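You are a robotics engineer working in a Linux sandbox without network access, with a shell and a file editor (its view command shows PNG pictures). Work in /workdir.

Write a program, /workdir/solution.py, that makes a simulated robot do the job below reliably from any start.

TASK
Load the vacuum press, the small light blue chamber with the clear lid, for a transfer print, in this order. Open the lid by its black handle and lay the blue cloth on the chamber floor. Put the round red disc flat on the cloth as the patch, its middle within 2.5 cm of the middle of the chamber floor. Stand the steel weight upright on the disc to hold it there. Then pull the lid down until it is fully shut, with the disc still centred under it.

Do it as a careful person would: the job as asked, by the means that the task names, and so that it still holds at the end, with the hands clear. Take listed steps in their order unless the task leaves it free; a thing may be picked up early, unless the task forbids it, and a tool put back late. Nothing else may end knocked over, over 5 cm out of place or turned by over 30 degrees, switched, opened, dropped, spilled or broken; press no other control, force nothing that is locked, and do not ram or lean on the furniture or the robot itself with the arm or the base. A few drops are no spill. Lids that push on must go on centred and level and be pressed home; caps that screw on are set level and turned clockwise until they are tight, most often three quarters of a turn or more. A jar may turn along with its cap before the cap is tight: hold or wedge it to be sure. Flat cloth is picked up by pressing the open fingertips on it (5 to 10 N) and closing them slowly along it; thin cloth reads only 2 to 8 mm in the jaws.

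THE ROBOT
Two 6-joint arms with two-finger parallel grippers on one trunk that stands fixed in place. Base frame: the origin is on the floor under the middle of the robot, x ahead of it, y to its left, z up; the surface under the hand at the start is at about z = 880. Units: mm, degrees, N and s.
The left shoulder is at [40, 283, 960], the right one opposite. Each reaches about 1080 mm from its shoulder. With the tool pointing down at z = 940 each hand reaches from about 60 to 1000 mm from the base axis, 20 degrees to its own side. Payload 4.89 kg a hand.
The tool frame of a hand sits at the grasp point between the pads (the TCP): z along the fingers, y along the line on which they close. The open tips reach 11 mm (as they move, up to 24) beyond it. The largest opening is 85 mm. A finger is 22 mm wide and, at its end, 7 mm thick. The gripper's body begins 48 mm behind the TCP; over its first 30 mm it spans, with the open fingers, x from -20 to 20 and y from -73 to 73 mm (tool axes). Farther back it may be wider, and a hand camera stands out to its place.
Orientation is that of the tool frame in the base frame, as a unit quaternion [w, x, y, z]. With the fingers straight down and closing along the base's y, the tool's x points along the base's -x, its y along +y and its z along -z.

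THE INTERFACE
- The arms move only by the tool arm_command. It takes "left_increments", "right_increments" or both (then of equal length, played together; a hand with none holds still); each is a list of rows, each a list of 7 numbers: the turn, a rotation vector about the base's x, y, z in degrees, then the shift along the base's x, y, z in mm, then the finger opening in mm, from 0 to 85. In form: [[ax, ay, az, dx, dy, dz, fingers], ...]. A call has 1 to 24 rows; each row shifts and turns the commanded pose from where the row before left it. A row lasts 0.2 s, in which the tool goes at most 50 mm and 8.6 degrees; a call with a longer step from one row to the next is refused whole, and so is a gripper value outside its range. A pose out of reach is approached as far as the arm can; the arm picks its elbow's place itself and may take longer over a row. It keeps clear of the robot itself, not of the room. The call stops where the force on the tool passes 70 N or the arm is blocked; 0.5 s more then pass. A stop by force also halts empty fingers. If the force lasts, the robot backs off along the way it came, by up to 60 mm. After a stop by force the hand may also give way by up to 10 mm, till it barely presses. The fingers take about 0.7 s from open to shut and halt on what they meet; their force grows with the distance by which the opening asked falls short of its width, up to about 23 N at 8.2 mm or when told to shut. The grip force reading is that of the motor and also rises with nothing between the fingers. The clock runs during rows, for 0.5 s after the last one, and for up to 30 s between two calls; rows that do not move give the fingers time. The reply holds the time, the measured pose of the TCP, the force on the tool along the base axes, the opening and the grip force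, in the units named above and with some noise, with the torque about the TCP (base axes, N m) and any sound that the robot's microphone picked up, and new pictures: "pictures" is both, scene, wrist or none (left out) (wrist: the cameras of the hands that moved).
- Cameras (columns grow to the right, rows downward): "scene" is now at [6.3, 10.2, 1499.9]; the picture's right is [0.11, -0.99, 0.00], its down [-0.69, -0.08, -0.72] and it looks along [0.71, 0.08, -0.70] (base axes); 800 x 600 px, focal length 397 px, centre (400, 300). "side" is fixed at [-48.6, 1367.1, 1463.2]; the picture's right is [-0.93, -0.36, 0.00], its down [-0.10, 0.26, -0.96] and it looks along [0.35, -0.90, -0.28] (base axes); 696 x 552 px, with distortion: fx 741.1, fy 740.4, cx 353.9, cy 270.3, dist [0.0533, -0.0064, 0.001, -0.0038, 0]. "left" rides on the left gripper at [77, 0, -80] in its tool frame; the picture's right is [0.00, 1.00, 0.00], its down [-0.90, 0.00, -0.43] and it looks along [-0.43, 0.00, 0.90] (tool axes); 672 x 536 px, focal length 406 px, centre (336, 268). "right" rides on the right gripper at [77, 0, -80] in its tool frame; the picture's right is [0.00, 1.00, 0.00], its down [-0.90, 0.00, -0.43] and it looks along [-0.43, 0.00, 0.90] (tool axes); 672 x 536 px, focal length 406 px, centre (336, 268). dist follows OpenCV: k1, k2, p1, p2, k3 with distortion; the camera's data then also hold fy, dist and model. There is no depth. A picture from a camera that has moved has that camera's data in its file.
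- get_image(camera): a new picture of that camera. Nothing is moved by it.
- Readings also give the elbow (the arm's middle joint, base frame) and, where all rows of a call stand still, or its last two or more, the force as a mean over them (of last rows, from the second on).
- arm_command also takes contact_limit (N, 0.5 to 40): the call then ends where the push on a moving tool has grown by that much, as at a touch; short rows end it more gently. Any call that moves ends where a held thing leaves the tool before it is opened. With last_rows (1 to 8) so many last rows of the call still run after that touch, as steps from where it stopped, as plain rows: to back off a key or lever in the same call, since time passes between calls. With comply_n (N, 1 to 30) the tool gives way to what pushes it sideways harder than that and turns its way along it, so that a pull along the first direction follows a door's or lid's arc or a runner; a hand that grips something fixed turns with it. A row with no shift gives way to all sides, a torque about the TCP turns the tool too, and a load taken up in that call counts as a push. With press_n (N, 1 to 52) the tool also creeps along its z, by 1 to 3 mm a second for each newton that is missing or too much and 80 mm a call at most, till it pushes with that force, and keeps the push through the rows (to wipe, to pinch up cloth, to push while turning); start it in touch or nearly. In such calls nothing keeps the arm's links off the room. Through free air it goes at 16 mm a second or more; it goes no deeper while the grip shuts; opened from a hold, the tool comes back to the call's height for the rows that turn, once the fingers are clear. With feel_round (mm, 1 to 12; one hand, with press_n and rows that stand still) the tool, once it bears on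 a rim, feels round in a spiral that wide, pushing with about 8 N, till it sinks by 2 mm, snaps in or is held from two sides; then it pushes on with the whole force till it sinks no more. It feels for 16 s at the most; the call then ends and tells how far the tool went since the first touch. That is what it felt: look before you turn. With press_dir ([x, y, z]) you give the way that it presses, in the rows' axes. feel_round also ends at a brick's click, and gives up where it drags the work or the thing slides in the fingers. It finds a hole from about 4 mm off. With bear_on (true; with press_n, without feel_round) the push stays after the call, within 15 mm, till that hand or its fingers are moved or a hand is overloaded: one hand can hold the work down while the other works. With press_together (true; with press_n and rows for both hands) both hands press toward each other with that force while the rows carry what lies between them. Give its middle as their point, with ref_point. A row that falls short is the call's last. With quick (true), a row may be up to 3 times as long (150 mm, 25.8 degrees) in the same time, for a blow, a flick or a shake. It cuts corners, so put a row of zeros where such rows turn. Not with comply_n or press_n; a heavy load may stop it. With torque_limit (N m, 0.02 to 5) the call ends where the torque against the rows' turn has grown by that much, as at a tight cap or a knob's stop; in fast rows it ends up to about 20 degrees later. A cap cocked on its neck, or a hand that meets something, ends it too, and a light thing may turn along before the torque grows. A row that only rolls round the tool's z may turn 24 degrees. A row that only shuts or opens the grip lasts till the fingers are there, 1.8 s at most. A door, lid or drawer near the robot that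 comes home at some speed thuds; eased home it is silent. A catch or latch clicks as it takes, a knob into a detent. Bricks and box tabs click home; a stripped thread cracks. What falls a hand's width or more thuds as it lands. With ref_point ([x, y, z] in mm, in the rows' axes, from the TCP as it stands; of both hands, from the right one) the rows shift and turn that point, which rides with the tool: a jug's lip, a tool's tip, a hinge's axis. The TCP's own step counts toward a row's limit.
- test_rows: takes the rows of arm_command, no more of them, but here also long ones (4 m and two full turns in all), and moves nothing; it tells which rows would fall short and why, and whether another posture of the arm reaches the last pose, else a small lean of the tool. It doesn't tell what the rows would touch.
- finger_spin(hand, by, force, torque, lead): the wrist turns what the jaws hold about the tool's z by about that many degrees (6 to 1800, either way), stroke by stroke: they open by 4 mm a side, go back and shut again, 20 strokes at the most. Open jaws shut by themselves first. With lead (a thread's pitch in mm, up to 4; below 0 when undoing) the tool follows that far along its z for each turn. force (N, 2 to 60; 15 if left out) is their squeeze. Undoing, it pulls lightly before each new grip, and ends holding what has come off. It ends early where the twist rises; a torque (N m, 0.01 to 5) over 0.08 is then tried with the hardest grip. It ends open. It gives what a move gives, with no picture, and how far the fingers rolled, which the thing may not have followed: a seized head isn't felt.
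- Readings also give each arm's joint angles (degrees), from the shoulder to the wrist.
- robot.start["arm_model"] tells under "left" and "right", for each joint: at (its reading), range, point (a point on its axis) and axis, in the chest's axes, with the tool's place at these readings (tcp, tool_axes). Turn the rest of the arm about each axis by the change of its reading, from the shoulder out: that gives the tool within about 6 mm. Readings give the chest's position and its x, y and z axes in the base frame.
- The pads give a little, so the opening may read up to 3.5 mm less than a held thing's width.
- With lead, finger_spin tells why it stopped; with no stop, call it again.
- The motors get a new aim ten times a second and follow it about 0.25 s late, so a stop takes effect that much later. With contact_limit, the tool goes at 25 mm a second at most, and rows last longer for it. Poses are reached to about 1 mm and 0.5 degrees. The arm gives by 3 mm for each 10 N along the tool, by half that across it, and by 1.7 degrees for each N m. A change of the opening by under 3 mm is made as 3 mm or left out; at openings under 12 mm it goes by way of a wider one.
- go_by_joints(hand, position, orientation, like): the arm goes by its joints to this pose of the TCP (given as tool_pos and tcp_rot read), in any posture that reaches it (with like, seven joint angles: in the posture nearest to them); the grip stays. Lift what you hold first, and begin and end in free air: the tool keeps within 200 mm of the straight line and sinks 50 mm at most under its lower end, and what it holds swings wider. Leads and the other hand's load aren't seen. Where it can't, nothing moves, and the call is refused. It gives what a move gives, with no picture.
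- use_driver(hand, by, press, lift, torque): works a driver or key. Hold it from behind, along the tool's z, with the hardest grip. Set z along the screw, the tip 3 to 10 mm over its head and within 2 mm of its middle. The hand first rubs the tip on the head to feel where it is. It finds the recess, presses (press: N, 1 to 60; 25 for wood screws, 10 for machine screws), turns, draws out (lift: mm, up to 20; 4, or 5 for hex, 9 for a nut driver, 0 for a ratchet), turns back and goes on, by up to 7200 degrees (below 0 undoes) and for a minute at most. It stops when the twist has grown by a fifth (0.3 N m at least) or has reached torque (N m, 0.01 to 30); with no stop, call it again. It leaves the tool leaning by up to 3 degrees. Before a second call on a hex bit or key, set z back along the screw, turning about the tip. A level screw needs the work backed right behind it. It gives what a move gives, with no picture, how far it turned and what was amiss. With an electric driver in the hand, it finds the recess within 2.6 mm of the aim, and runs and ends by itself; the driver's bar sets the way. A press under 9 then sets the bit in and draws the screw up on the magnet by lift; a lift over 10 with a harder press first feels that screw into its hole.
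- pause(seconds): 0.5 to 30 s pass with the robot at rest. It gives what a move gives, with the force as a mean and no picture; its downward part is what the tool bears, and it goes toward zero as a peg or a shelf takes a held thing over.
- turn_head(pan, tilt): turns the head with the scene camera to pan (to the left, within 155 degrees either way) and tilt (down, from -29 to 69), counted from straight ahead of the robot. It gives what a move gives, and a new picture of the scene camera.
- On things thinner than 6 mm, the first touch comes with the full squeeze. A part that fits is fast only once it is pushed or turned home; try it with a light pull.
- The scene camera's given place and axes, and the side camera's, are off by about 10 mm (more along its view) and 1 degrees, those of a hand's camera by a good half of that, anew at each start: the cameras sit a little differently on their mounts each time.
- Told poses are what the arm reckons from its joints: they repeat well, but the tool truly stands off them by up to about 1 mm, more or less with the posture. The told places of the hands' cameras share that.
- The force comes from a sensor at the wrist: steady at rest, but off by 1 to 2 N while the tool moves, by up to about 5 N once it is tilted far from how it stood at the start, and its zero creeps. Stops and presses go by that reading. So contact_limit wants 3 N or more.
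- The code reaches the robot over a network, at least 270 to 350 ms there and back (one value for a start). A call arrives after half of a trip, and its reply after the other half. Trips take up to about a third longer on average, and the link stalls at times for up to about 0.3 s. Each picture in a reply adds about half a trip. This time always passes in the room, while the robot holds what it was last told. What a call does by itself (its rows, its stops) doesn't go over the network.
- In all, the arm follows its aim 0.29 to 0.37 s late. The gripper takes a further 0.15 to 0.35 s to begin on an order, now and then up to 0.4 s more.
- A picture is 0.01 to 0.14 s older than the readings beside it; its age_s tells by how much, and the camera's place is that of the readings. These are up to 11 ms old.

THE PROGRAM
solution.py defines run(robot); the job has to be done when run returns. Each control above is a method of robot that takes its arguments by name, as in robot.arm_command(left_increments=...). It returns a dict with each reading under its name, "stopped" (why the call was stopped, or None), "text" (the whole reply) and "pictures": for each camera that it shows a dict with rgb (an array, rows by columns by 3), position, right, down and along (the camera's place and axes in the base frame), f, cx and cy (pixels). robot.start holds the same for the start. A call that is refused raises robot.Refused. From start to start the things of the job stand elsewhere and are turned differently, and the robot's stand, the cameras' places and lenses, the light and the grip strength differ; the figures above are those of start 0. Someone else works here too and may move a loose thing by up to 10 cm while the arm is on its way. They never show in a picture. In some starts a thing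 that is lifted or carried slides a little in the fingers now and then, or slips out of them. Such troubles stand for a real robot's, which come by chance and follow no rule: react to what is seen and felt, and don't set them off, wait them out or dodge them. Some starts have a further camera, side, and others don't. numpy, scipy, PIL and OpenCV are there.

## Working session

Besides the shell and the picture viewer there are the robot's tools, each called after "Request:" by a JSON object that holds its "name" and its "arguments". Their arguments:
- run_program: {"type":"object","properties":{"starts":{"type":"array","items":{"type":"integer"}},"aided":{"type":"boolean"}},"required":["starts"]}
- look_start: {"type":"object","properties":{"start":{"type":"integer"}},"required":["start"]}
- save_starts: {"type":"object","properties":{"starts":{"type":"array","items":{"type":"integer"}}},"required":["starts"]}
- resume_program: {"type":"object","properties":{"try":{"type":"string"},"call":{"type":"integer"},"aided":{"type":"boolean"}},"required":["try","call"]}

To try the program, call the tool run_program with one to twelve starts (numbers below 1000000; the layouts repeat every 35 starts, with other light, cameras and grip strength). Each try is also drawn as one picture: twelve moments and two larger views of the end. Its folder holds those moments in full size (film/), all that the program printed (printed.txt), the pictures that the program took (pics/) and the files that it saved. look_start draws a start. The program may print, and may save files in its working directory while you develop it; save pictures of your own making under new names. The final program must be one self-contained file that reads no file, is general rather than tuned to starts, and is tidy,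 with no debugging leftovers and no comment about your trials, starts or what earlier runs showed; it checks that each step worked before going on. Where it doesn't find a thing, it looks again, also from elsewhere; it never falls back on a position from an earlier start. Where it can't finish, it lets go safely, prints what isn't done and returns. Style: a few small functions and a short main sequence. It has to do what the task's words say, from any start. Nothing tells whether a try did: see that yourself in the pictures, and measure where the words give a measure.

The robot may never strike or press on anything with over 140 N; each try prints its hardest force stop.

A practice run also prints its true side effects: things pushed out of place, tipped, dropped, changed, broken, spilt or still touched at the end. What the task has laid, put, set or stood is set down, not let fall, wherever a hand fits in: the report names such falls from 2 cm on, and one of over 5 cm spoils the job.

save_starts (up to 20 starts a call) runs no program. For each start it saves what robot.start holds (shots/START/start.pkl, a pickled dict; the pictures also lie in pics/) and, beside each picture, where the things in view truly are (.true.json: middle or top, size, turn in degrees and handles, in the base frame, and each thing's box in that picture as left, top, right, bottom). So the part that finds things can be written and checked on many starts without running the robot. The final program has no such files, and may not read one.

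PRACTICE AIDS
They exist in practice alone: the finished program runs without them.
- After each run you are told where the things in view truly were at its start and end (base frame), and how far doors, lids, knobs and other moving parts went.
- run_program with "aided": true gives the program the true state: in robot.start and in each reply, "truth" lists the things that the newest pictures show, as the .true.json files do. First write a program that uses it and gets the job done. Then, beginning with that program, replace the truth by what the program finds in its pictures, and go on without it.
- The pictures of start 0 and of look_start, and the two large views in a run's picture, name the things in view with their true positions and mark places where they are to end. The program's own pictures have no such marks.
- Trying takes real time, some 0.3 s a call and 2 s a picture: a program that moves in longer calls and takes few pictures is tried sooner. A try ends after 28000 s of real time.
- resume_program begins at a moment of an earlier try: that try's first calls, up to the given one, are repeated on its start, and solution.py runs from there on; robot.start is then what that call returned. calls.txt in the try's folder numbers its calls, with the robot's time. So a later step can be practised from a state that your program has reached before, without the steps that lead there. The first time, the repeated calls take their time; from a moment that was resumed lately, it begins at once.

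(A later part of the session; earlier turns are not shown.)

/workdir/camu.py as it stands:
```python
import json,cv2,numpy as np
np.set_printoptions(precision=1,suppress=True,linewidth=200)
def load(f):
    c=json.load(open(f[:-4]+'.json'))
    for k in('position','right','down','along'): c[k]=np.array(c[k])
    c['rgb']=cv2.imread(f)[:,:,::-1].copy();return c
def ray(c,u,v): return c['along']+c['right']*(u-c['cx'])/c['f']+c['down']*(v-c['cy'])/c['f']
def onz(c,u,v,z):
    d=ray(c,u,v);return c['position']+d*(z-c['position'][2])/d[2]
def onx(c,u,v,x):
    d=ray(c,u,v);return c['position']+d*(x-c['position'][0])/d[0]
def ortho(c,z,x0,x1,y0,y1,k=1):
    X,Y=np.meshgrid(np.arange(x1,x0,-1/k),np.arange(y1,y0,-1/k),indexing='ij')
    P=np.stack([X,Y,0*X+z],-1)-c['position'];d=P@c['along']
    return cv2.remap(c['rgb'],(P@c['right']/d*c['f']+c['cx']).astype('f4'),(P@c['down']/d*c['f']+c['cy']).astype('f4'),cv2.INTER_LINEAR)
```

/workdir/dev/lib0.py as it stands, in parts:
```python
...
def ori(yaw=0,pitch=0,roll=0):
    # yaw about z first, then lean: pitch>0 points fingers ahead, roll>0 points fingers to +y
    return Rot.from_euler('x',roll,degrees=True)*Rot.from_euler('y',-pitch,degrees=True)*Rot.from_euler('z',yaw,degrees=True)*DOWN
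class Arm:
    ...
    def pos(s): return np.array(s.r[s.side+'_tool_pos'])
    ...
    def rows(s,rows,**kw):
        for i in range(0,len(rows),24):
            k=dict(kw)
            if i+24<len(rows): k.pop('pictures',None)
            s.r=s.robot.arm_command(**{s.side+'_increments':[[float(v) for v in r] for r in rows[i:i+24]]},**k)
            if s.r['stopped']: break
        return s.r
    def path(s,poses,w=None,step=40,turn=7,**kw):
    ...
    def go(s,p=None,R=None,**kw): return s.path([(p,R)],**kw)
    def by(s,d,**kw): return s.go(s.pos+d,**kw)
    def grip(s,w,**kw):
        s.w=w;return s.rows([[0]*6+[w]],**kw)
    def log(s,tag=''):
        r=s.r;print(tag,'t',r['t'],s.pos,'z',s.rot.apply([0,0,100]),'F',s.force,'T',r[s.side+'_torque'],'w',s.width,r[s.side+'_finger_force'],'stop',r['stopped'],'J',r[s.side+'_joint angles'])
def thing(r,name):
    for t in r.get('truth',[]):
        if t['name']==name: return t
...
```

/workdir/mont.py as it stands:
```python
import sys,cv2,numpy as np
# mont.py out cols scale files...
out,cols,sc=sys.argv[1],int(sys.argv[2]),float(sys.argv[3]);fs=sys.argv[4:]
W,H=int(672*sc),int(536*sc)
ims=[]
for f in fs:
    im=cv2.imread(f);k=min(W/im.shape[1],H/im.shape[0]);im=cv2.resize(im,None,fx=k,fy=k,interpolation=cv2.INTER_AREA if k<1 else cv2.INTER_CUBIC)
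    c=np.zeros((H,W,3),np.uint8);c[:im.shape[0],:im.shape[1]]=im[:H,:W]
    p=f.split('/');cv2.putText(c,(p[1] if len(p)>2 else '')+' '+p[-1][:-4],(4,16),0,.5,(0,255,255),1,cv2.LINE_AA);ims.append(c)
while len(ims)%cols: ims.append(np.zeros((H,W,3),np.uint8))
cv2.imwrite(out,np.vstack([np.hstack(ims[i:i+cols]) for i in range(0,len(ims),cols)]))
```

Request:
{"name": "resume_program", "arguments": {"try": "runs/006_start0", "call": 11, "aided": true}}

```text
start 0: the program ran to its end; ended at 70 s after 13 calls; force stops 0; side effects: none; picture: runs/007_start0/film.png
truly, at the start (base frame, mm): vacuum chamber lid middle [566.0, 157.0, 975.0], turned to -0.0 degrees (shut 0.0, open 100.0); lens cloth middle [337.0, 162.0, 881.0], its own corners [[444.0, 65.0, 884.0], [436.0, 263.0, 881.0], [237.0, 255.0, 881.0], [246.0, 59.0, 882.0]], 100% lying open; vacuum chamber floor top [568.0, 157.0, 900.0], turned -90.0 degrees; metal disc middle [280.0, -370.0, 884.0], turned -128.0 degrees; test weight middle [418.0, 548.0, 908.0], turned -151.0 degrees; vent valve middle [568.0, -30.0, 1072.0], turned to 0.0 degrees (shut 0.0, open 90.0); curing oven door middle [461.0, -370.0, 1032.0], turned to 0.0 degrees (shut 0.0, open 115.0); vacuum pump switch middle [437.0, -30.0, 925.0], turned to 0.0 degrees (shut 0.0, open 90.0); parts bin middle [788.0, 310.0, 1500.0], turned -90.0 degrees; parts bin middle [788.0, 110.0, 1500.0], turned -90.0 degrees
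truly, at the end (base frame, mm): vacuum chamber lid middle [663.0, 157.0, 1096.0], turned to 84.2 degrees (shut 0.0, open 100.0); lens cloth middle [557.0, 160.0, 912.0], its own corners [[620.0, 204.0, 906.0], [616.0, 192.0, 901.0], [501.0, 116.0, 901.0], [522.0, 87.0, 903.0]], 29% lying open; vacuum chamber floor top [568.0, 157.0, 900.0], turned -90.0 degrees; metal disc middle [280.0, -370.0, 884.0], turned -128.0 degrees; test weight middle [418.0, 548.0, 908.0], turned -151.0 degrees; vent valve middle [568.0, -30.0, 1072.0], turned to 0.0 degrees (shut 0.0, open 90.0); vacuum pump switch middle [437.0, -30.0, 925.0], turned to 0.0 degrees (shut 0.0, open 90.0); curing oven door middle [461.0, -370.0, 1032.0], turned to 0.0 degrees (shut 0.0, open 115.0); oven temperature dial middle [437.0, -570.0, 1050.0], turned to 0.0 degrees (shut 0.0, open 120.0); curing oven power switch middle [437.0, -570.0, 950.0], turned to 0.0 degrees (shut 0.0, open 90.0)
truly, parts that move: vacuum chamber lid turns from 0 (shut) to 100 (open) degrees: -0 at the start, -0 to 84.2 on the way, 84.2 at the end; vent valve turns from 0 (shut) to 90 (open) degrees: 0 at the start, 0 to 0 on the way, 0 at the end; curing oven door turns from 0 (shut) to 115 (open) degrees: 0 at the start, 0 to 0 on the way, 0 at the end; vacuum pump switch turns from 0 (shut) to 90 (open) degrees: 0 at the start, 0 to 0 on the way, 0 at the end; oven temperature dial turns from 0 (shut) to 120 (open) degrees: 0 at the start, 0 to 0 on the way, 0 at the end; curing oven power switch turns from 0 (shut) to 90 (open) degrees: 0 at the start, 0 to 0 on the way, 0 at the end; torque arm turns from 0 (shut) to 25 (open) degrees: -0 at the start, -0 to -0 on the way, -0 at the end; torque checker zero button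 slides from 0 (shut) to 4 (open) mm: -0 at the start, -0 to -0 on the way, -0 at the end
8 905.7] z [   0.6   -0.2 -100. ] F [0.8 1.3 7.9] T [0.02, -0.08, 0.0] w 4.3 6.0 stop None J [22.3, -8.4, 0.0, 135.0, 127.0, 90.1, 22.5]
 t 48.6 [336.5 162.  963.3] z [   0.6   -0.2 -100. ] F [ 0.2  0.5 -0.1] T [-0.06, 0.01, -0.01] w 2.9 2.7 stop None J [22.3, -13.9, 0.0, 129.2, 115.6, 90.0, 22.4]
  cloth  [-227.    5.    9.] [[-125.0, -35.0, -18.0], [-140.0, 52.0, -19.0], [-325.0, 12.0, -19.0], [-313.0, -50.0, -18.0]] top 59.0 open 0.47
 t 51.5 [ 336.8  162.  1153.6] z [   0.6   -0.2 -100. ] F [ 0.1 -0.1 -0.4] T [0.04, 0.01, -0.03] w 2.9 2.3 stop None J [22.3, -19.0, 0.0, 104.1, 85.5, 90.0, 22.4]
  cloth  [-235.   11.  186.] [[-193.0, 42.0, 126.0], [-195.0, 33.0, 127.0], [-283.0, -15.0, 139.0], [-282.0, -27.0, 127.0]] top 249.0 open 0.19
 t 55.3 [ 567.7  156.7 1139.3] z [ 16.9   0.2 -98.6] F [-0.5 -0.3  0. ] T [-0.02, -0.08, 0.02] w 2.9 2.4 stop None J [15.0, 4.0, 0.0, 89.3, 102.5, 92.7, 14.6]
  cloth  [ -1.   6. 172.] [[29.0, 31.0, 112.0], [30.0, 20.0, 114.0], [-48.0, -14.0, 121.0], [-46.0, -24.0, 107.0]] top 238.0 open 0.18
 t 58.1 [ 568.1  157.4 1029.7] z [  9.   -0.4 -99.6] F [ 0.  -0.5  0.2] T [0.05, 0.01, 0.03] w 2.9 3.3 stop None J [14.2, 8.5, 0.0, 99.0, 112.5, 91.0, 14.1]
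  cloth  [-3.  6. 62.] [[30.0, 33.0, 1.0], [30.0, 23.0, 3.0], [-52.0, -16.0, 14.0], [-51.0, -28.0, 1.0]] top 127.0 open 0.19
 t 60.6 [567.9 156.8 969.8] z [  -0.2    0.4 -100. ] F [-0.3 -0.3  0.2] T [0.05, -0.06, -0.01] w 2.9 2.7 stop None J [13.9, 13.5, 0.0, 100.8, 114.2, 90.2, 14.1]
  cloth  [-11.   3.  20.] [[51.0, 41.0, 6.0], [47.0, 31.0, 2.0], [-71.0, -32.0, 1.0], [-58.0, -60.0, 3.0]] top 66.0 open 0.26
 t 63.8 [568.4 156.6 930.4] z [   0.2    0.4 -100. ] F [-0.8  0.2  3. ] T [-0.02, -0.08, 0.02] w 2.9 2.9 stop stopped in row 5 (left hand): the force on the tool changed by as much as was asked; the commanded pose now lies on the row's line, as far along as the tool got J [13.9, 16.0, 0.0, 104.0, 120.0, 90.2, 14.1]
  cloth  [-11.   3.   9.] [[51.0, 41.0, 7.0], [46.0, 31.0, 1.0], [-71.0, -31.0, 1.0], [-56.0, -62.0, 3.0]] top 33.0 open 0.26
 t 66.3 [567.9 156.5 929.8] z [   0.2    0.4 -100. ] F [0.1 0.  0.1] T [-0.02, 0.01, 0.0] w 60.0 0.0 stop None J [14.0, 16.0, 0.0, 104.1, 120.1, 90.2, 14.1]
 t 69.1 [ 547.6  157.2 1080.2] z [  -0.4   -0.8 -100. ] F [-0.3 -0.1 -0.5] T [0.03, -0.05, -0.04] w 85.2 0.1 stop None J [14.1, 6.8, 0.0, 92.0, 98.7, 89.5, 14.2]
  cloth  [-11.   3.  12.] [[52.0, 47.0, 6.0], [48.0, 35.0, 1.0], [-67.0, -41.0, 1.0], [-46.0, -70.0, 3.0]] top 43.0 open 0.29
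```

```bash
cd /workdir; head -5 runs/007_start0/printed.txt | cut -c1-250; python3 mont.py v/a.jpg 3 .8 $(ls runs/007_start0/pics/*_left.png | tail -9 | sed -n '1,3p;5,9p') $(ls runs/007_start0/pics/*side.png | tail -1)
```

```text
 t 33.7 [336.5 162.3 915. ] z [   0.2    0.6 -100. ] F [-0.1  0.4  0.2] T [-0.06, -0.03, 0.02] w 49.9 0.1 stop None J [22.4, -9.3, 0.0, 133.9, 124.5, 90.3, 22.6]
 t 35.5 [337.3 161.7 902.5] z [   0.4    0.4 -100. ] F [-0.3  0.9  2.4] T [-0.06, -0.05, 0.01] w 49.9 0.1 stop stopped in row 5 (left hand): the force on the tool changed by as much as was asked; the commanded pose now lies on the row's line, as far 
 t 37.1 [337.4 161.6 902.1] z [   0.4    0.4 -100. ] F [-1.6  0.9  8.3] T [-0.06, -0.03, 0.02] w 50.9 2.1 stop None J [22.4, -7.8, 0.0, 135.0, 127.4, 90.2, 22.6]
 t 46.3 [337.2 161.8 905.7] z [   0.6   -0.2 -100. ] F [0.8 1.3 7.9] T [0.02, -0.08, 0.0] w 4.3 6.0 stop None J [22.3, -8.4, 0.0, 135.0, 127.0, 90.1, 22.5]
 t 48.6 [336.5 162.  963.3] z [   0.6   -0.2 -100. ] F [ 0.2  0.5 -0.1] T [-0.06, 0.01, -0.01] w 2.9 2.7 stop None J [22.3, -13.9, 0.0, 129.2, 115.6, 90.0, 22.4]
```

View /workdir/v/a.jpg

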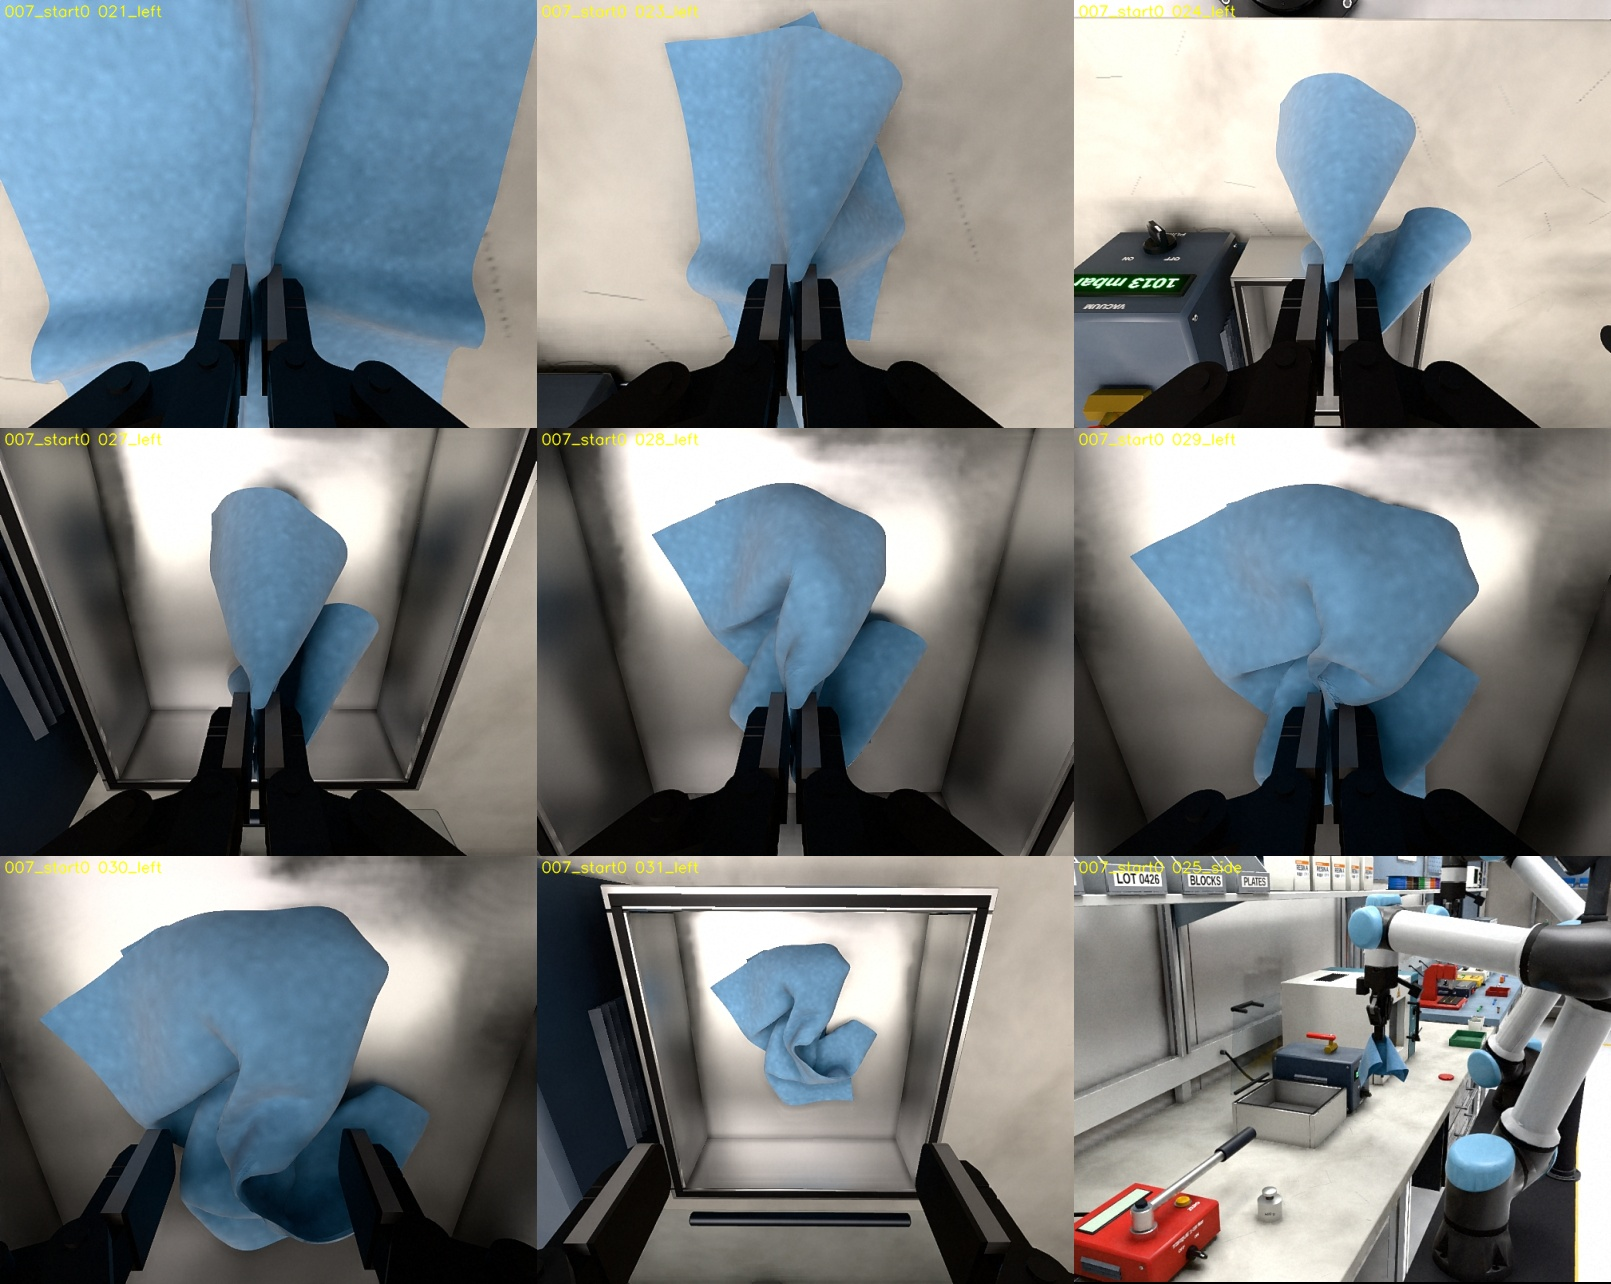

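```bash
cd /workdir; cat >> dev/lib0.py <<'E'
def cl(r,F,tag=''):
    t=thing(r,'lens cloth')
    if t: print('  cloth',tag,np.array(t['centre'])-F,(np.array(t['own_corners'])-F).astype(int).tolist(),'top',t['top_z']-900,'open',t['lies_open'])
def both(L,R,poses,w=None,step=30,turn=6,**kw):
    if w is not None: L.w=R.w=w
    cur=[(L.pos,L.rot),(R.pos,R.rot)];rows=[[],[]]
    for pp in poses:
        D=[(np.array(q)-p,np.degrees((Q*P.inv()).as_rotvec())) for (p,P),(q,Q) in zip(cur,pp)]
        n=max(1,int(np.ceil(max(max(np.linalg.norm(d)/step,np.linalg.norm(a)/turn) for d,a in D))))
        for k,A in enumerate((L,R)): rows[k]+=[[*map(float,D[k][1]/n),*map(float,D[k][0]/n),A.w]]*n
        cur=[(np.array(q),Q) for q,Q in pp]
    for i in range(0,len(rows[0]),24):
        k=dict(kw)
        if i+24<len(rows[0]):k.pop('pictures',None)
        L.r=R.r=L.robot.arm_command(left_increments=rows[0][i:i+24],right_increments=rows[1][i:i+24],**k)
        if L.r['stopped']:break
    if 'short' in L.r['text']: print([l for l in L.r['text'].split('\n') if 'short' in l])
def pinch(A,w):
    A.by([0,0,-25],step=5,contact_limit=4)
    A.rows([[0]*6+[w]]*2+[[0]*6+[v] for v in np.linspace(w-5,0,6)]+[[0]*7]*2,press_n=7);A.w=0;A.log('pinch')
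E
cat > dev/c2.py <<'E'
def run(robot):
    L=Arm(robot,'left');R=Arm(robot,'right')
    F=np.array(thing(robot.start,'vacuum chamber floor')['top'])
    c=np.array(thing(robot.start,'lens cloth')['corners'])
    a,b=c[0],c[1]  # near left, near right
    pl=a+[28,-22,0];pr=b+[28,32,0]
    QL=ori(-90,0,-20);QR=ori(-90,0,0)
    both(L,R,[(([pl[0],pl[1]+60,1050],QL),([pr[0],pr[1]-30,1050],QR))],w=30,step=45,turn=8,pictures='scene');L.log();R.log()
    both(L,R,[(([pl[0],pl[1],920],QL),([pr[0],pr[1],920],QR))],pictures='both');L.log();R.log()
    pinch(L,30);R.r=L.r;pinch(R,30);L.r=R.r
    sep=L.pos[1]-R.pos[1];print(sep)
    def at(x,z,pitch,y=0):
        Y=Rot.from_euler('y',-pitch,degrees=True)
        return ((F+[x,y+sep/2-3,z],Y*QL),(F+[x,y-sep/2+3,z],Y*QR))
    both(L,R,[at(-270,60,0),at(-220,200,10)],step=20,pictures='both');L.log();R.log();cl(L.r,F)
    robot.get_image(camera='side')
    both(L,R,[at(-80,200,20),at(0,150,25)],step=20,pictures='both');L.log();R.log();cl(L.r,F)
    both(L,R,[at(45,90,30),at(62,40,30)],step=10,pictures='both');L.log();R.log();cl(L.r,F)
    robot.get_image(camera='side')
    both(L,R,[at(62,40,30)]*4,w=22,pictures='both');L.log();R.log();cl(L.r,F)
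    both(L,R,[at(40,110,30),at(-50,220,20)],step=20,pictures='both');L.log();R.log();cl(L.r,F)
    R.path([(F+[-200,-250,330],None)]);L.r=R.r
    L.go(F+[-20,0,180],ori(0,0),w=85,pictures='both');L.log();cl(L.r,F)
E
cat dev/lib0.py dev/c2.py > solution.py
```

```text
(no output)
```

Request:
{"name": "resume_program", "arguments": {"try": "runs/006_start0", "call": 11, "aided": true}}

```text
start 0: the program ran to its end; ended at 85 s after 15 calls; force stops 1, the hardest at 85 N; side effects: none; picture: runs/008_start0/film.png
truly, at the start (base frame, mm): vacuum chamber lid middle [566.0, 157.0, 975.0], turned to -0.0 degrees (shut 0.0, open 100.0); lens cloth middle [337.0, 162.0, 881.0], its own corners [[444.0, 65.0, 884.0], [436.0, 263.0, 881.0], [237.0, 255.0, 881.0], [246.0, 59.0, 882.0]], 100% lying open; vacuum chamber floor top [568.0, 157.0, 900.0], turned -90.0 degrees; metal disc middle [280.0, -370.0, 884.0], turned -128.0 degrees; test weight middle [418.0, 548.0, 908.0], turned -151.0 degrees; vent valve middle [568.0, -30.0, 1072.0], turned to 0.0 degrees (shut 0.0, open 90.0); curing oven door middle [461.0, -370.0, 1032.0], turned to 0.0 degrees (shut 0.0, open 115.0); vacuum pump switch middle [437.0, -30.0, 925.0], turned to 0.0 degrees (shut 0.0, open 90.0); parts bin middle [788.0, 310.0, 1500.0], turned -90.0 degrees; parts bin middle [788.0, 110.0, 1500.0], turned -90.0 degrees
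truly, at the end (base frame, mm): vacuum chamber lid middle [663.0, 157.0, 1096.0], turned to 84.2 degrees (shut 0.0, open 100.0); lens cloth middle [612.0, 153.0, 911.0], its own corners [[522.0, 72.0, 901.0], [540.0, 247.0, 901.0], [638.0, 247.0, 916.0], [614.0, 69.0, 929.0]], 56% lying open; vacuum chamber floor top [568.0, 157.0, 900.0], turned -90.0 degrees; metal disc middle [280.0, -370.0, 884.0], turned -128.0 degrees; test weight middle [418.0, 548.0, 908.0], turned -151.0 degrees; vent valve middle [568.0, -30.0, 1072.0], turned to 0.0 degrees (shut 0.0, open 90.0); vacuum pump switch middle [437.0, -30.0, 925.0], turned to 0.0 degrees (shut 0.0, open 90.0); curing oven door middle [461.0, -370.0, 1032.0], turned to 0.0 degrees (shut 0.0, open 115.0)
truly, parts that move: vacuum chamber lid turns from 0 (shut) to 100 (open) degrees: -0 at the start, -0 to 84.2 on the way, 84.2 at the end; vent valve turns from 0 (shut) to 90 (open) degrees: 0 at the start, 0 to 0 on the way, 0 at the end; curing oven door turns from 0 (shut) to 115 (open) degrees: 0 at the start, 0 to 0 on the way, 0 at the end; vacuum pump switch turns from 0 (shut) to 90 (open) degrees: 0 at the start, 0 to 0 on the way, 0 at the end; oven temperature dial turns from 0 (shut) to 120 (open) degrees: 0 at the start, 0 to 0 on the way, 0 at the end; curing oven power switch turns from 0 (shut) to 90 (open) degrees: 0 at the start, 0 to 0 on the way, 0 at the end; torque arm turns from 0 (shut) to 25 (open) degrees: -0 at the start, -0 to -0 on the way, -0 at the end
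 0.1 -98.4] F [-0.4 -0.1 -0.5] T [0.02, -0.06, 0.0] w 7.2 4.7 stop None J [50.6, 8.2, 0.0, 90.0, 104.8, 97.7, 140.3]
  cloth  [-218.   -4.  113.] [[-232, -106, 27], [-234, 84, 16], [-220, 91, 163], [-226, -99, 155]] top 187.0 open 0.13
 t 67.3 [ 567.8  224.9 1050.9] z [ 39.9 -34.4 -85. ] F [ 0.6 -0.6  0.2] T [0.04, 0.1, 0.05] w 1.9 23.3 stop None J [-3.1, -5.6, 0.0, 120.8, 139.3, 68.6, -93.1]
 t 67.3 [ 568.4   89.4 1049.2] z [ 41.8   0.1 -90.8] F [-0.6 -0.4 -0.3] T [0.05, -0.07, 0.03] w 7.2 4.7 stop None J [39.5, 23.4, 0.0, 83.6, 126.6, 105.4, 126.8]
  cloth  [ 3. -2. 70.] [[-56, -87, 1], [-28, 90, 1], [2, 91, 119], [3, -98, 107]] top 141.0 open 0.25
 t 71.6 [626.  221.4 951.4] z [ 45.5 -31.1 -83.4] F [ -2.3 -14.7  26.1] T [0.9, 1.69, 1.1] w 1.9 22.7 stop None J [-1.5, 11.5, 0.0, 122.4, 161.8, 71.0, -90.8]
 t 71.6 [622.4  88.7 964. ] z [ 49.8  -2.6 -86.7] F [-19.9 -11.   39.2] T [-1.19, 0.84, -0.31] w 7.2 4.7 stop None J [37.9, 32.7, 0.0, 85.3, 141.4, 108.9, 123.6]
  cloth  [43. -4. 13.] [[-46, -85, 1], [-28, 90, 1], [66, 90, 20], [43, -87, 31]] top 58.0 open 0.54
 t 73.7 [630.9 220.5 948.1] z [ 44.6 -30.  -84.3] F [ 1.3 -3.9  1.3] T [0.15, 0.16, 0.24] w 22.1 0.1 stop stopped in row 3 (right hand): the force on the tool passed its limit at 85 N (the readings are from after the stop); the commanded pose is now the measured one J [-0.9, 12.0, 0.0, 121.6, 161.2, 72.1, -89.6]
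 t 73.7 [628.5  90.7 962.2] z [ 47.7  -5.9 -87.7] F [-1.1  0.2 -0.3] T [-0.05, -0.14, 0.02] w 22.3 0.1 stop stopped in row 3 (right hand): the force on the tool passed its limit at 85 N (the readings are from after the stop); the commanded pose is now the measured one J [38.1, 33.8, 0.0, 82.7, 137.7, 110.0, 124.7]
  cloth  [44. -4. 11.] [[-46, -85, 1], [-28, 90, 1], [70, 90, 16], [46, -88, 29]] top 53.0 open 0.56
 t 77.6 [ 517.8  225.2 1121.5] z [ 33.6 -36.7 -86.8] F [ 0.3 -0.3  0.1] T [0.01, 0.05, 0.02] w 22.1 0.0 stop None J [-4.3, -15.2, 0.0, 115.8, 120.0, 67.0, -94.9]
 t 77.6 [ 517.9   89.6 1119. ] z [ 35.1   0.9 -93.6] F [-0.5  0.1  0.1] T [-0.02, -0.06, 0.0] w 22.3 0.0 stop None J [41.4, 17.8, 0.0, 79.0, 112.9, 102.9, 129.3]
  cloth  [44. -4. 11.] [[-46, -85, 1], [-28, 90, 1], [70, 90, 16], [46, -88, 29]] top 53.0 open 0.56
 t 84.4 [ 547.7  157.4 1080.9] z [  -0.4   -0.2 -100. ] F [-0.4  0.1  0. ] T [-0.02, -0.05, 0.01] w 85.2 0.1 stop None J [14.2, 6.8, 0.0, 91.8, 98.4, 89.9, 14.2]
  cloth  [44. -4. 11.] [[-46, -85, 1], [-28, 90, 1], [70, 90, 16], [46, -88, 29]] top 53.0 open 0.56
```

```bash
cd /workdir; head -12 runs/008_start0/printed.txt | cut -c1-170; cat runs/008_start0/calls.txt | tr '\n' ';'; python3 mont.py v/a.jpg 3 .8 $(ls runs/008_start0/pics/*_left.png | tail -7 | sed -n '2p;4p;7p') $(ls runs/008_start0/pics/*_right.png | tail -6 | sed -n '2,4p') $(ls runs/008_start0/pics/*side.png | tail -2) $(ls runs/008_start0/pics/*scene.png | tail -4 | head -1)
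```

```text
 t 34.9 [ 264.1  291.9 1049.5] z [  0.4 -34.7 -93.8] F [0.6 0.  0. ] T [0.01, 0.06, -0.04] w 30.5 0.0 stop None J [-27.9, -50.3, 0.0, 131.3, 71.4, 72.0, -119.4]
 t 34.9 [ 274.4   61.  1049.2] z [  -0.1   -0.1 -100. ] F [ 0.   0.8 -0.4] T [-0.09, -0.02, 0.01] w 30.0 0.0 stop None J [51.2, 3.9, 0.0, 99.8, 103.5, 90.0, 141.1]
 t 37.0 [265.1 233.5 920.1] z [ -0.4 -33.9 -94.1] F [0.6 0.  0. ] T [0.0, 0.06, -0.01] w 30.5 0.1 stop None J [-8.5, -42.0, 0.0, 150.2, 105.0, 70.5, -99.1]
 t 37.0 [274.2  91.7 919.8] z [  -0.1    0.1 -100. ] F [-0.1  0.2  0.1] T [-0.02, -0.01, 0.01] w 30.0 0.0 stop None J [53.2, 14.5, 0.0, 107.7, 122.2, 89.9, 143.1]
pinch t 48.0 [265.5 233.1 907.6] z [ -0.7 -33.7 -94.1] F [-0.5 -0.5  6. ] T [0.0, 0.14, -0.05] w 6.5 7.6 stop None J [-8.3, -40.3, 0.0, 151.7, 108.0, 70.6, -98.6]
pinch t 59.1 [274.6  91.9 905.5] z [  -0.3   -0.  -100. ] F [-0.6 -0.9  7.3] T [-0.08, 0.06, 0.01] w 7.2 4.7 stop None J [53.3, 15.8, 0.0, 108.6, 124.4, 89.9, 143.1]
141.2
 t 62.7 [ 348.5  224.5 1099.5] z [ 16.  -34.2 -92.6] F [ 0.4  0.1 -0.6] T [-0.07, 0.06, -0.02] w 6.5 7.3 stop None J [-5.0, -36.4, 0.0, 125.3, 96.9, 69.2, -95.2]
 t 62.7 [ 347.3   88.8 1097.2] z [ 17.6   0.1 -98.4] F [-0.4 -0.1 -0.5] T [0.02, -0.06, 0.0] w 7.2 4.7 stop None J [50.6, 8.2, 0.0, 90.0, 104.8, 97.7, 140.3]
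  cloth  [-218.   -4.  113.] [[-232, -106, 27], [-234, 84, 16], [-220, 91, 163], [-226, -99, 155]] top 187.0 open 0.13
 t 67.3 [ 567.8  224.9 1050.9] z [ 39.9 -34.4 -85. ] F [ 0.6 -0.6  0.2] T [0.04, 0.1, 0.05] w 1.9 23.3 stop None J [-3.1, -5.6, 0.0, 120.8, 139.3, 68.6, -93.1]
 t 67.3 [ 568.4   89.4 1049.2] z [ 41.8   0.1 -90.8] F [-0.6 -0.4 -0.3] T [0.05, -0.07, 0.03] w 7.2 4.7 stop None J [39.5, 23.4, 0.0, 83.6, 126.6, 105.4, 126.8]
1 2.3 s arm_command;2 6.5 s arm_command;3 8.3 s arm_command;4 10.1 s arm_command;5 13.8 s arm_command;6 17.6 s arm_command;7 19.9 s arm_command;8 21.6 s arm_command;9 23.8 s arm_command;10 26.2 s arm_command;11 31.2 s arm_command;12 34.9 s arm_command;13 37.0 s arm_command;14 39.3 s arm_command;15 48.0 s arm_command;16 49.9 s arm_command;17 59.1 s arm_command;18 62.7 s arm_command;19 63.5 s get_image;20 67.3 s arm_command;21 71.6 s arm_command;22 72.3 s get_image;23 73.7 s arm_command;24 77.6 s arm_command;25 80.4 s arm_command;26 84.4 s arm_command;
```

View /workdir/v/a.jpg

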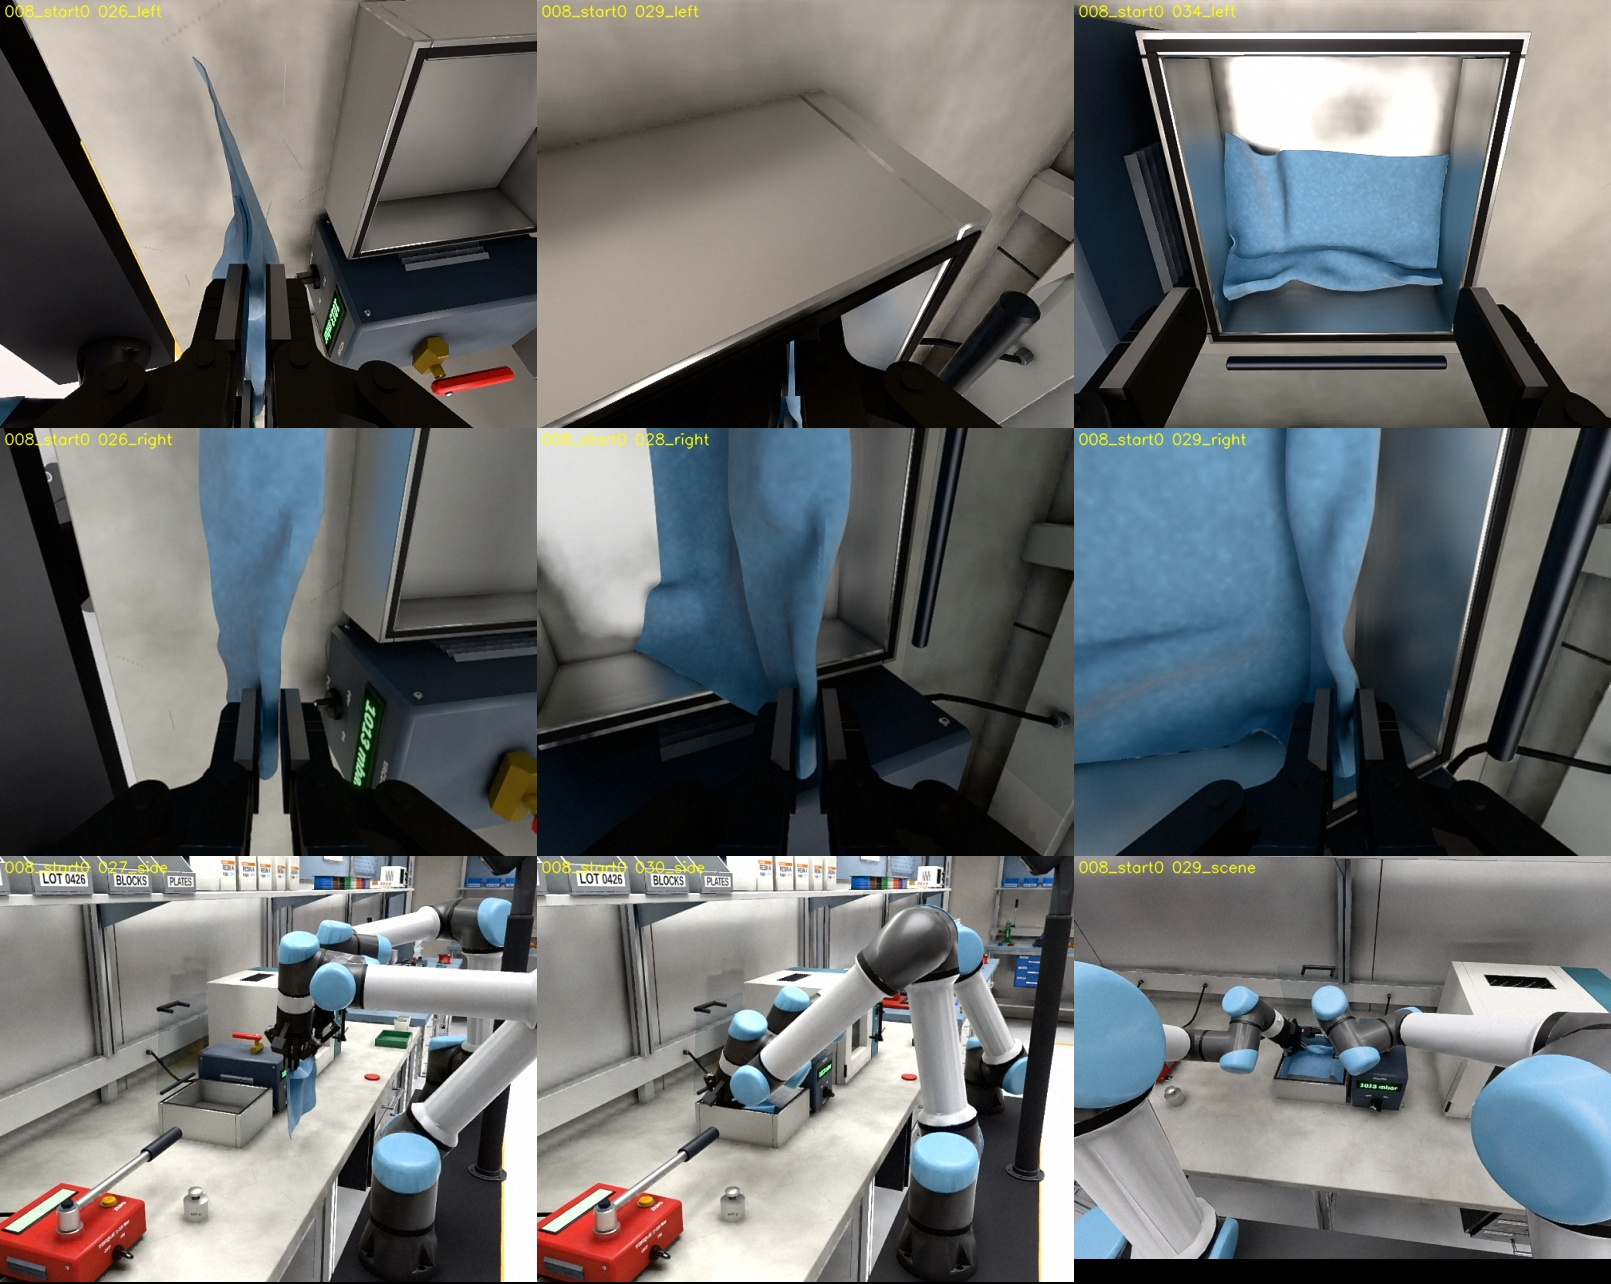

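```bash
cd /workdir; cat > dev/c3.py <<'E'
def run(robot):
    L=Arm(robot,'left')
    F=np.array(thing(robot.start,'vacuum chamber floor')['top'])
    c=np.array(thing(robot.start,'lens cloth')['corners'])
    p=(c[0]+c[1])/2+[28,0,0]
    Q=ori(-90,0,0)
    L.path([([p[0],p[1],1000],Q),([p[0],p[1],915],Q)],w=40);L.log()
    pinch(L,40)
    def at(x,z,pitch,y=0): return (F+[x,y,z],Rot.from_euler('y',-pitch,degrees=True)*Q)
    L.path([at(-270,60,0),at(-200,150,10),at(-130,260,10)],step=20,pictures='both');L.log();cl(L.r,F)
    robot.get_image(camera='side')
    L.path([at(-70,260,10),at(-70,200,15)],step=15,pictures='both');L.log();cl(L.r,F)
    L.path([at(-10,115,25)],step=10,pictures='both');L.log();cl(L.r,F)
    L.path([at(55,36,32)],step=10,pictures='both');L.log();cl(L.r,F)
    L.grip(24,pictures='wrist');L.log();cl(L.r,F)
    L.path([at(35,110,30),at(-20,180,10)],step=20)
    L.go(F+[-20,0,180],ori(0,0),w=85,pictures='both');L.log();cl(L.r,F)
E
cat dev/lib0.py dev/c3.py > solution.py
```

```text
(no output)
```

Request:
{"name": "resume_program", "arguments": {"try": "runs/006_start0", "call": 11, "aided": true}}

```text
start 0: the program ran to its end; ended at 65 s after 11 calls; force stops 0; side effects: none; picture: runs/009_start0/film.png
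truly, at the start (base frame, mm): vacuum chamber lid middle [566.0, 157.0, 975.0], turned to -0.0 degrees (shut 0.0, open 100.0); lens cloth middle [337.0, 162.0, 881.0], its own corners [[444.0, 65.0, 884.0], [436.0, 263.0, 881.0], [237.0, 255.0, 881.0], [246.0, 59.0, 882.0]], 100% lying open; vacuum chamber floor top [568.0, 157.0, 900.0], turned -90.0 degrees; metal disc middle [280.0, -370.0, 884.0], turned -128.0 degrees; test weight middle [418.0, 548.0, 908.0], turned -151.0 degrees; vent valve middle [568.0, -30.0, 1072.0], turned to 0.0 degrees (shut 0.0, open 90.0); curing oven door middle [461.0, -370.0, 1032.0], turned to 0.0 degrees (shut 0.0, open 115.0); vacuum pump switch middle [437.0, -30.0, 925.0], turned to 0.0 degrees (shut 0.0, open 90.0); parts bin middle [788.0, 310.0, 1500.0], turned -90.0 degrees; parts bin middle [788.0, 110.0, 1500.0], turned -90.0 degrees
truly, at the end (base frame, mm): vacuum chamber lid middle [663.0, 157.0, 1096.0], turned to 84.2 degrees (shut 0.0, open 100.0); lens cloth middle [593.0, 163.0, 908.0], its own corners [[532.0, 110.0, 904.0], [528.0, 194.0, 902.0], [557.0, 145.0, 904.0], [557.0, 121.0, 903.0]], 32% lying open; vacuum chamber floor top [568.0, 157.0, 900.0], turned -90.0 degrees; metal disc middle [280.0, -370.0, 884.0], turned -128.0 degrees; test weight middle [418.0, 548.0, 908.0], turned -151.0 degrees; vent valve middle [568.0, -30.0, 1072.0], turned to 0.0 degrees (shut 0.0, open 90.0); vacuum pump switch middle [437.0, -30.0, 925.0], turned to 0.0 degrees (shut 0.0, open 90.0); curing oven door middle [461.0, -370.0, 1032.0], turned to 0.0 degrees (shut 0.0, open 115.0); oven temperature dial middle [437.0, -570.0, 1050.0], turned to 0.0 degrees (shut 0.0, open 120.0); curing oven power switch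 middle [437.0, -570.0, 950.0], turned to 0.0 degrees (shut 0.0, open 90.0)
truly, parts that move: vacuum chamber lid turns from 0 (shut) to 100 (open) degrees: -0 at the start, -0 to 84.2 on the way, 84.2 at the end; vent valve turns from 0 (shut) to 90 (open) degrees: 0 at the start, 0 to 0 on the way, 0 at the end; curing oven door turns from 0 (shut) to 115 (open) degrees: 0 at the start, 0 to 0 on the way, 0 at the end; vacuum pump switch turns from 0 (shut) to 90 (open) degrees: 0 at the start, 0 to 0 on the way, 0 at the end; oven temperature dial turns from 0 (shut) to 120 (open) degrees: 0 at the start, 0 to 0 on the way, 0 at the end; curing oven power switch turns from 0 (shut) to 90 (open) degrees: 0 at the start, 0 to 0 on the way, 0 at the end; torque arm turns from 0 (shut) to 25 (open) degrees: -0 at the start, -0 to -0 on the way, -0 at the end
 t 35.7 [269.3 156.1 914.4] z [   0.1    0.1 -100. ] F [-0.3  0.3  0.3] T [-0.04, -0.08, 0.02] w 40.1 0.0 stop None J [28.2, -16.6, 0.0, 139.1, 122.6, 90.1, -61.8]
pinch t 41.8 [268.7 156.4 905.6] z [  -0.3   -0.3 -100. ] F [-0.3  0.7  5.5] T [-0.01, 0.01, -0.01] w 1.9 22.5 stop None J [27.9, -15.7, 0.0, 140.1, 124.3, 89.7, -62.1]
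 t 46.2 [ 438.1  157.  1157.4] z [ 17.9   0.4 -98.4] F [-0.6 -0.1  0.3] T [0.01, -0.06, -0.01] w 1.9 22.6 stop None J [19.9, -11.6, 0.0, 101.2, 99.2, 93.8, -70.5]
  cloth  [-132.   -2.  165.] [[-138, -33, 62], [-135, 27, 59], [-172, -10, 178], [-187, -24, 187]] top 248.0 open 0.23
 t 49.5 [ 498.4  156.8 1100.1] z [ 25.7  -0.1 -96.6] F [-0.1 -0.6  0.3] T [0.06, 0.02, 0.09] w 1.9 22.4 stop None J [18.0, -5.8, 0.0, 106.6, 115.1, 94.5, -72.6]
  cloth  [-66.   1. 107.] [[-70, -20, 4], [-63, 32, 2], [-100, -2, 113], [-122, -25, 127]] top 191.0 open 0.24
 t 53.0 [ 558.1  157.6 1015.5] z [ 42.4  -0.4 -90.6] F [-0.2 -0.4  0.8] T [-0.01, 0.05, 0.09] w 1.9 22.1 stop None J [17.1, 2.9, 0.0, 116.3, 143.2, 97.0, -74.4]
  cloth  [-2.  9. 37.] [[-43, -45, 7], [-41, 38, 2], [-29, -4, 26], [-57, -21, 39]] top 107.0 open 0.27
 t 56.5 [622.4 155.7 936.4] z [ 53.1   0.2 -84.7] F [-0.3 -0.6  0.9] T [0.04, 0.06, 0.14] w 1.9 22.6 stop None J [16.1, 17.3, 0.0, 117.5, 165.8, 98.6, -76.2]
  cloth  [28.  7.  8.] [[-33, -48, 4], [-38, 37, 2], [-7, -6, 5], [-7, -35, 4]] top 29.0 open 0.32
 t 58.4 [622.5 156.  936.7] z [ 53.1   0.2 -84.7] F [ 0.1 -0.6  0.9] T [0.03, 0.06, 0.15] w 24.0 0.1 stop None J [16.1, 17.3, 0.0, 117.5, 165.7, 98.6, -76.2]
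  cloth  [24.  7.  7.] [[-36, -47, 4], [-40, 37, 2], [-11, -9, 5], [-14, -35, 3]] top 35.0 open 0.31
 t 64.9 [ 548.3  156.9 1079.6] z [  -0.2   -0.6 -100. ] F [-0.2  0.  -0.1] T [0.0, -0.04, -0.01] w 85.2 0.1 stop None J [14.1, 6.8, 0.0, 92.0, 98.8, 89.6, 14.0]
  cloth  [25.  6.  8.] [[-36, -47, 4], [-40, 37, 2], [-11, -12, 4], [-11, -36, 3]] top 37.0 open 0.32
```

```bash
cd /workdir; D=$(ls -d runs/* | tail -1); python3 mont.py v/a.jpg 3 .8 $(ls $D/pics/*_left.png | tail -6 | sed -n '1,4p;6p') $(ls $D/pics/*side.png | tail -1)
```

```text
(no output)
```

View /workdir/v/a.jpg

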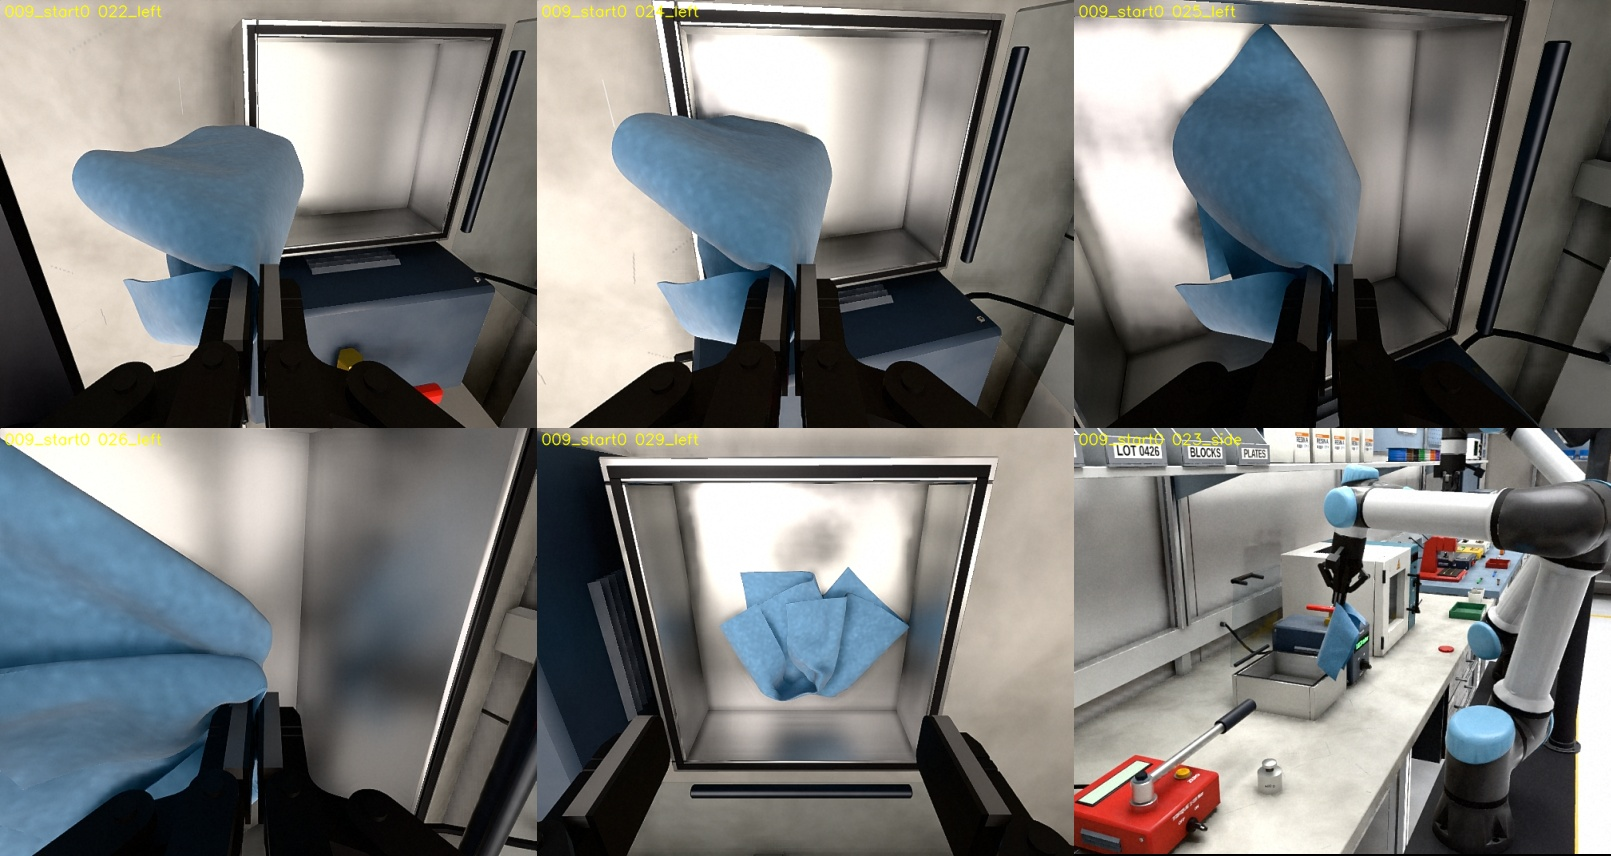

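```bash
cd /workdir; python3 -c "
from camu import *
def crop(f,x0,y0,x1,y1,k):
    im=cv2.imread(f)[y0:y1,x0:x1];im=(255*(im/255.)**.55).astype('u1');im=cv2.resize(im,None,fx=k,fy=k,interpolation=cv2.INTER_CUBIC)
    for x in range(-(-x0//20)*20,x1,20): cv2.putText(im,str(x),(int((x-x0)*k),12),0,.4,(0,0,255));cv2.line(im,(int((x-x0)*k),0),(int((x-x0)*k),20),(0,0,255))
    for y in range(-(-y0//20)*20,y1,20): cv2.putText(im,str(y),(12,int((y-y0)*k)),0,.4,(0,0,255));cv2.line(im,(0,int((y-y0)*k)),(12,int((y-y0)*k)),(0,0,255))
    return im
a=crop('runs/003_start0/pics/015_side.png',240,110,400,310,4)
b=crop('shots/0/pics/000_scene.png',140,0,340,200,4)
cv2.imwrite('v/a.jpg',np.hstack([a,b]))
"
```

```text
(no output)
```

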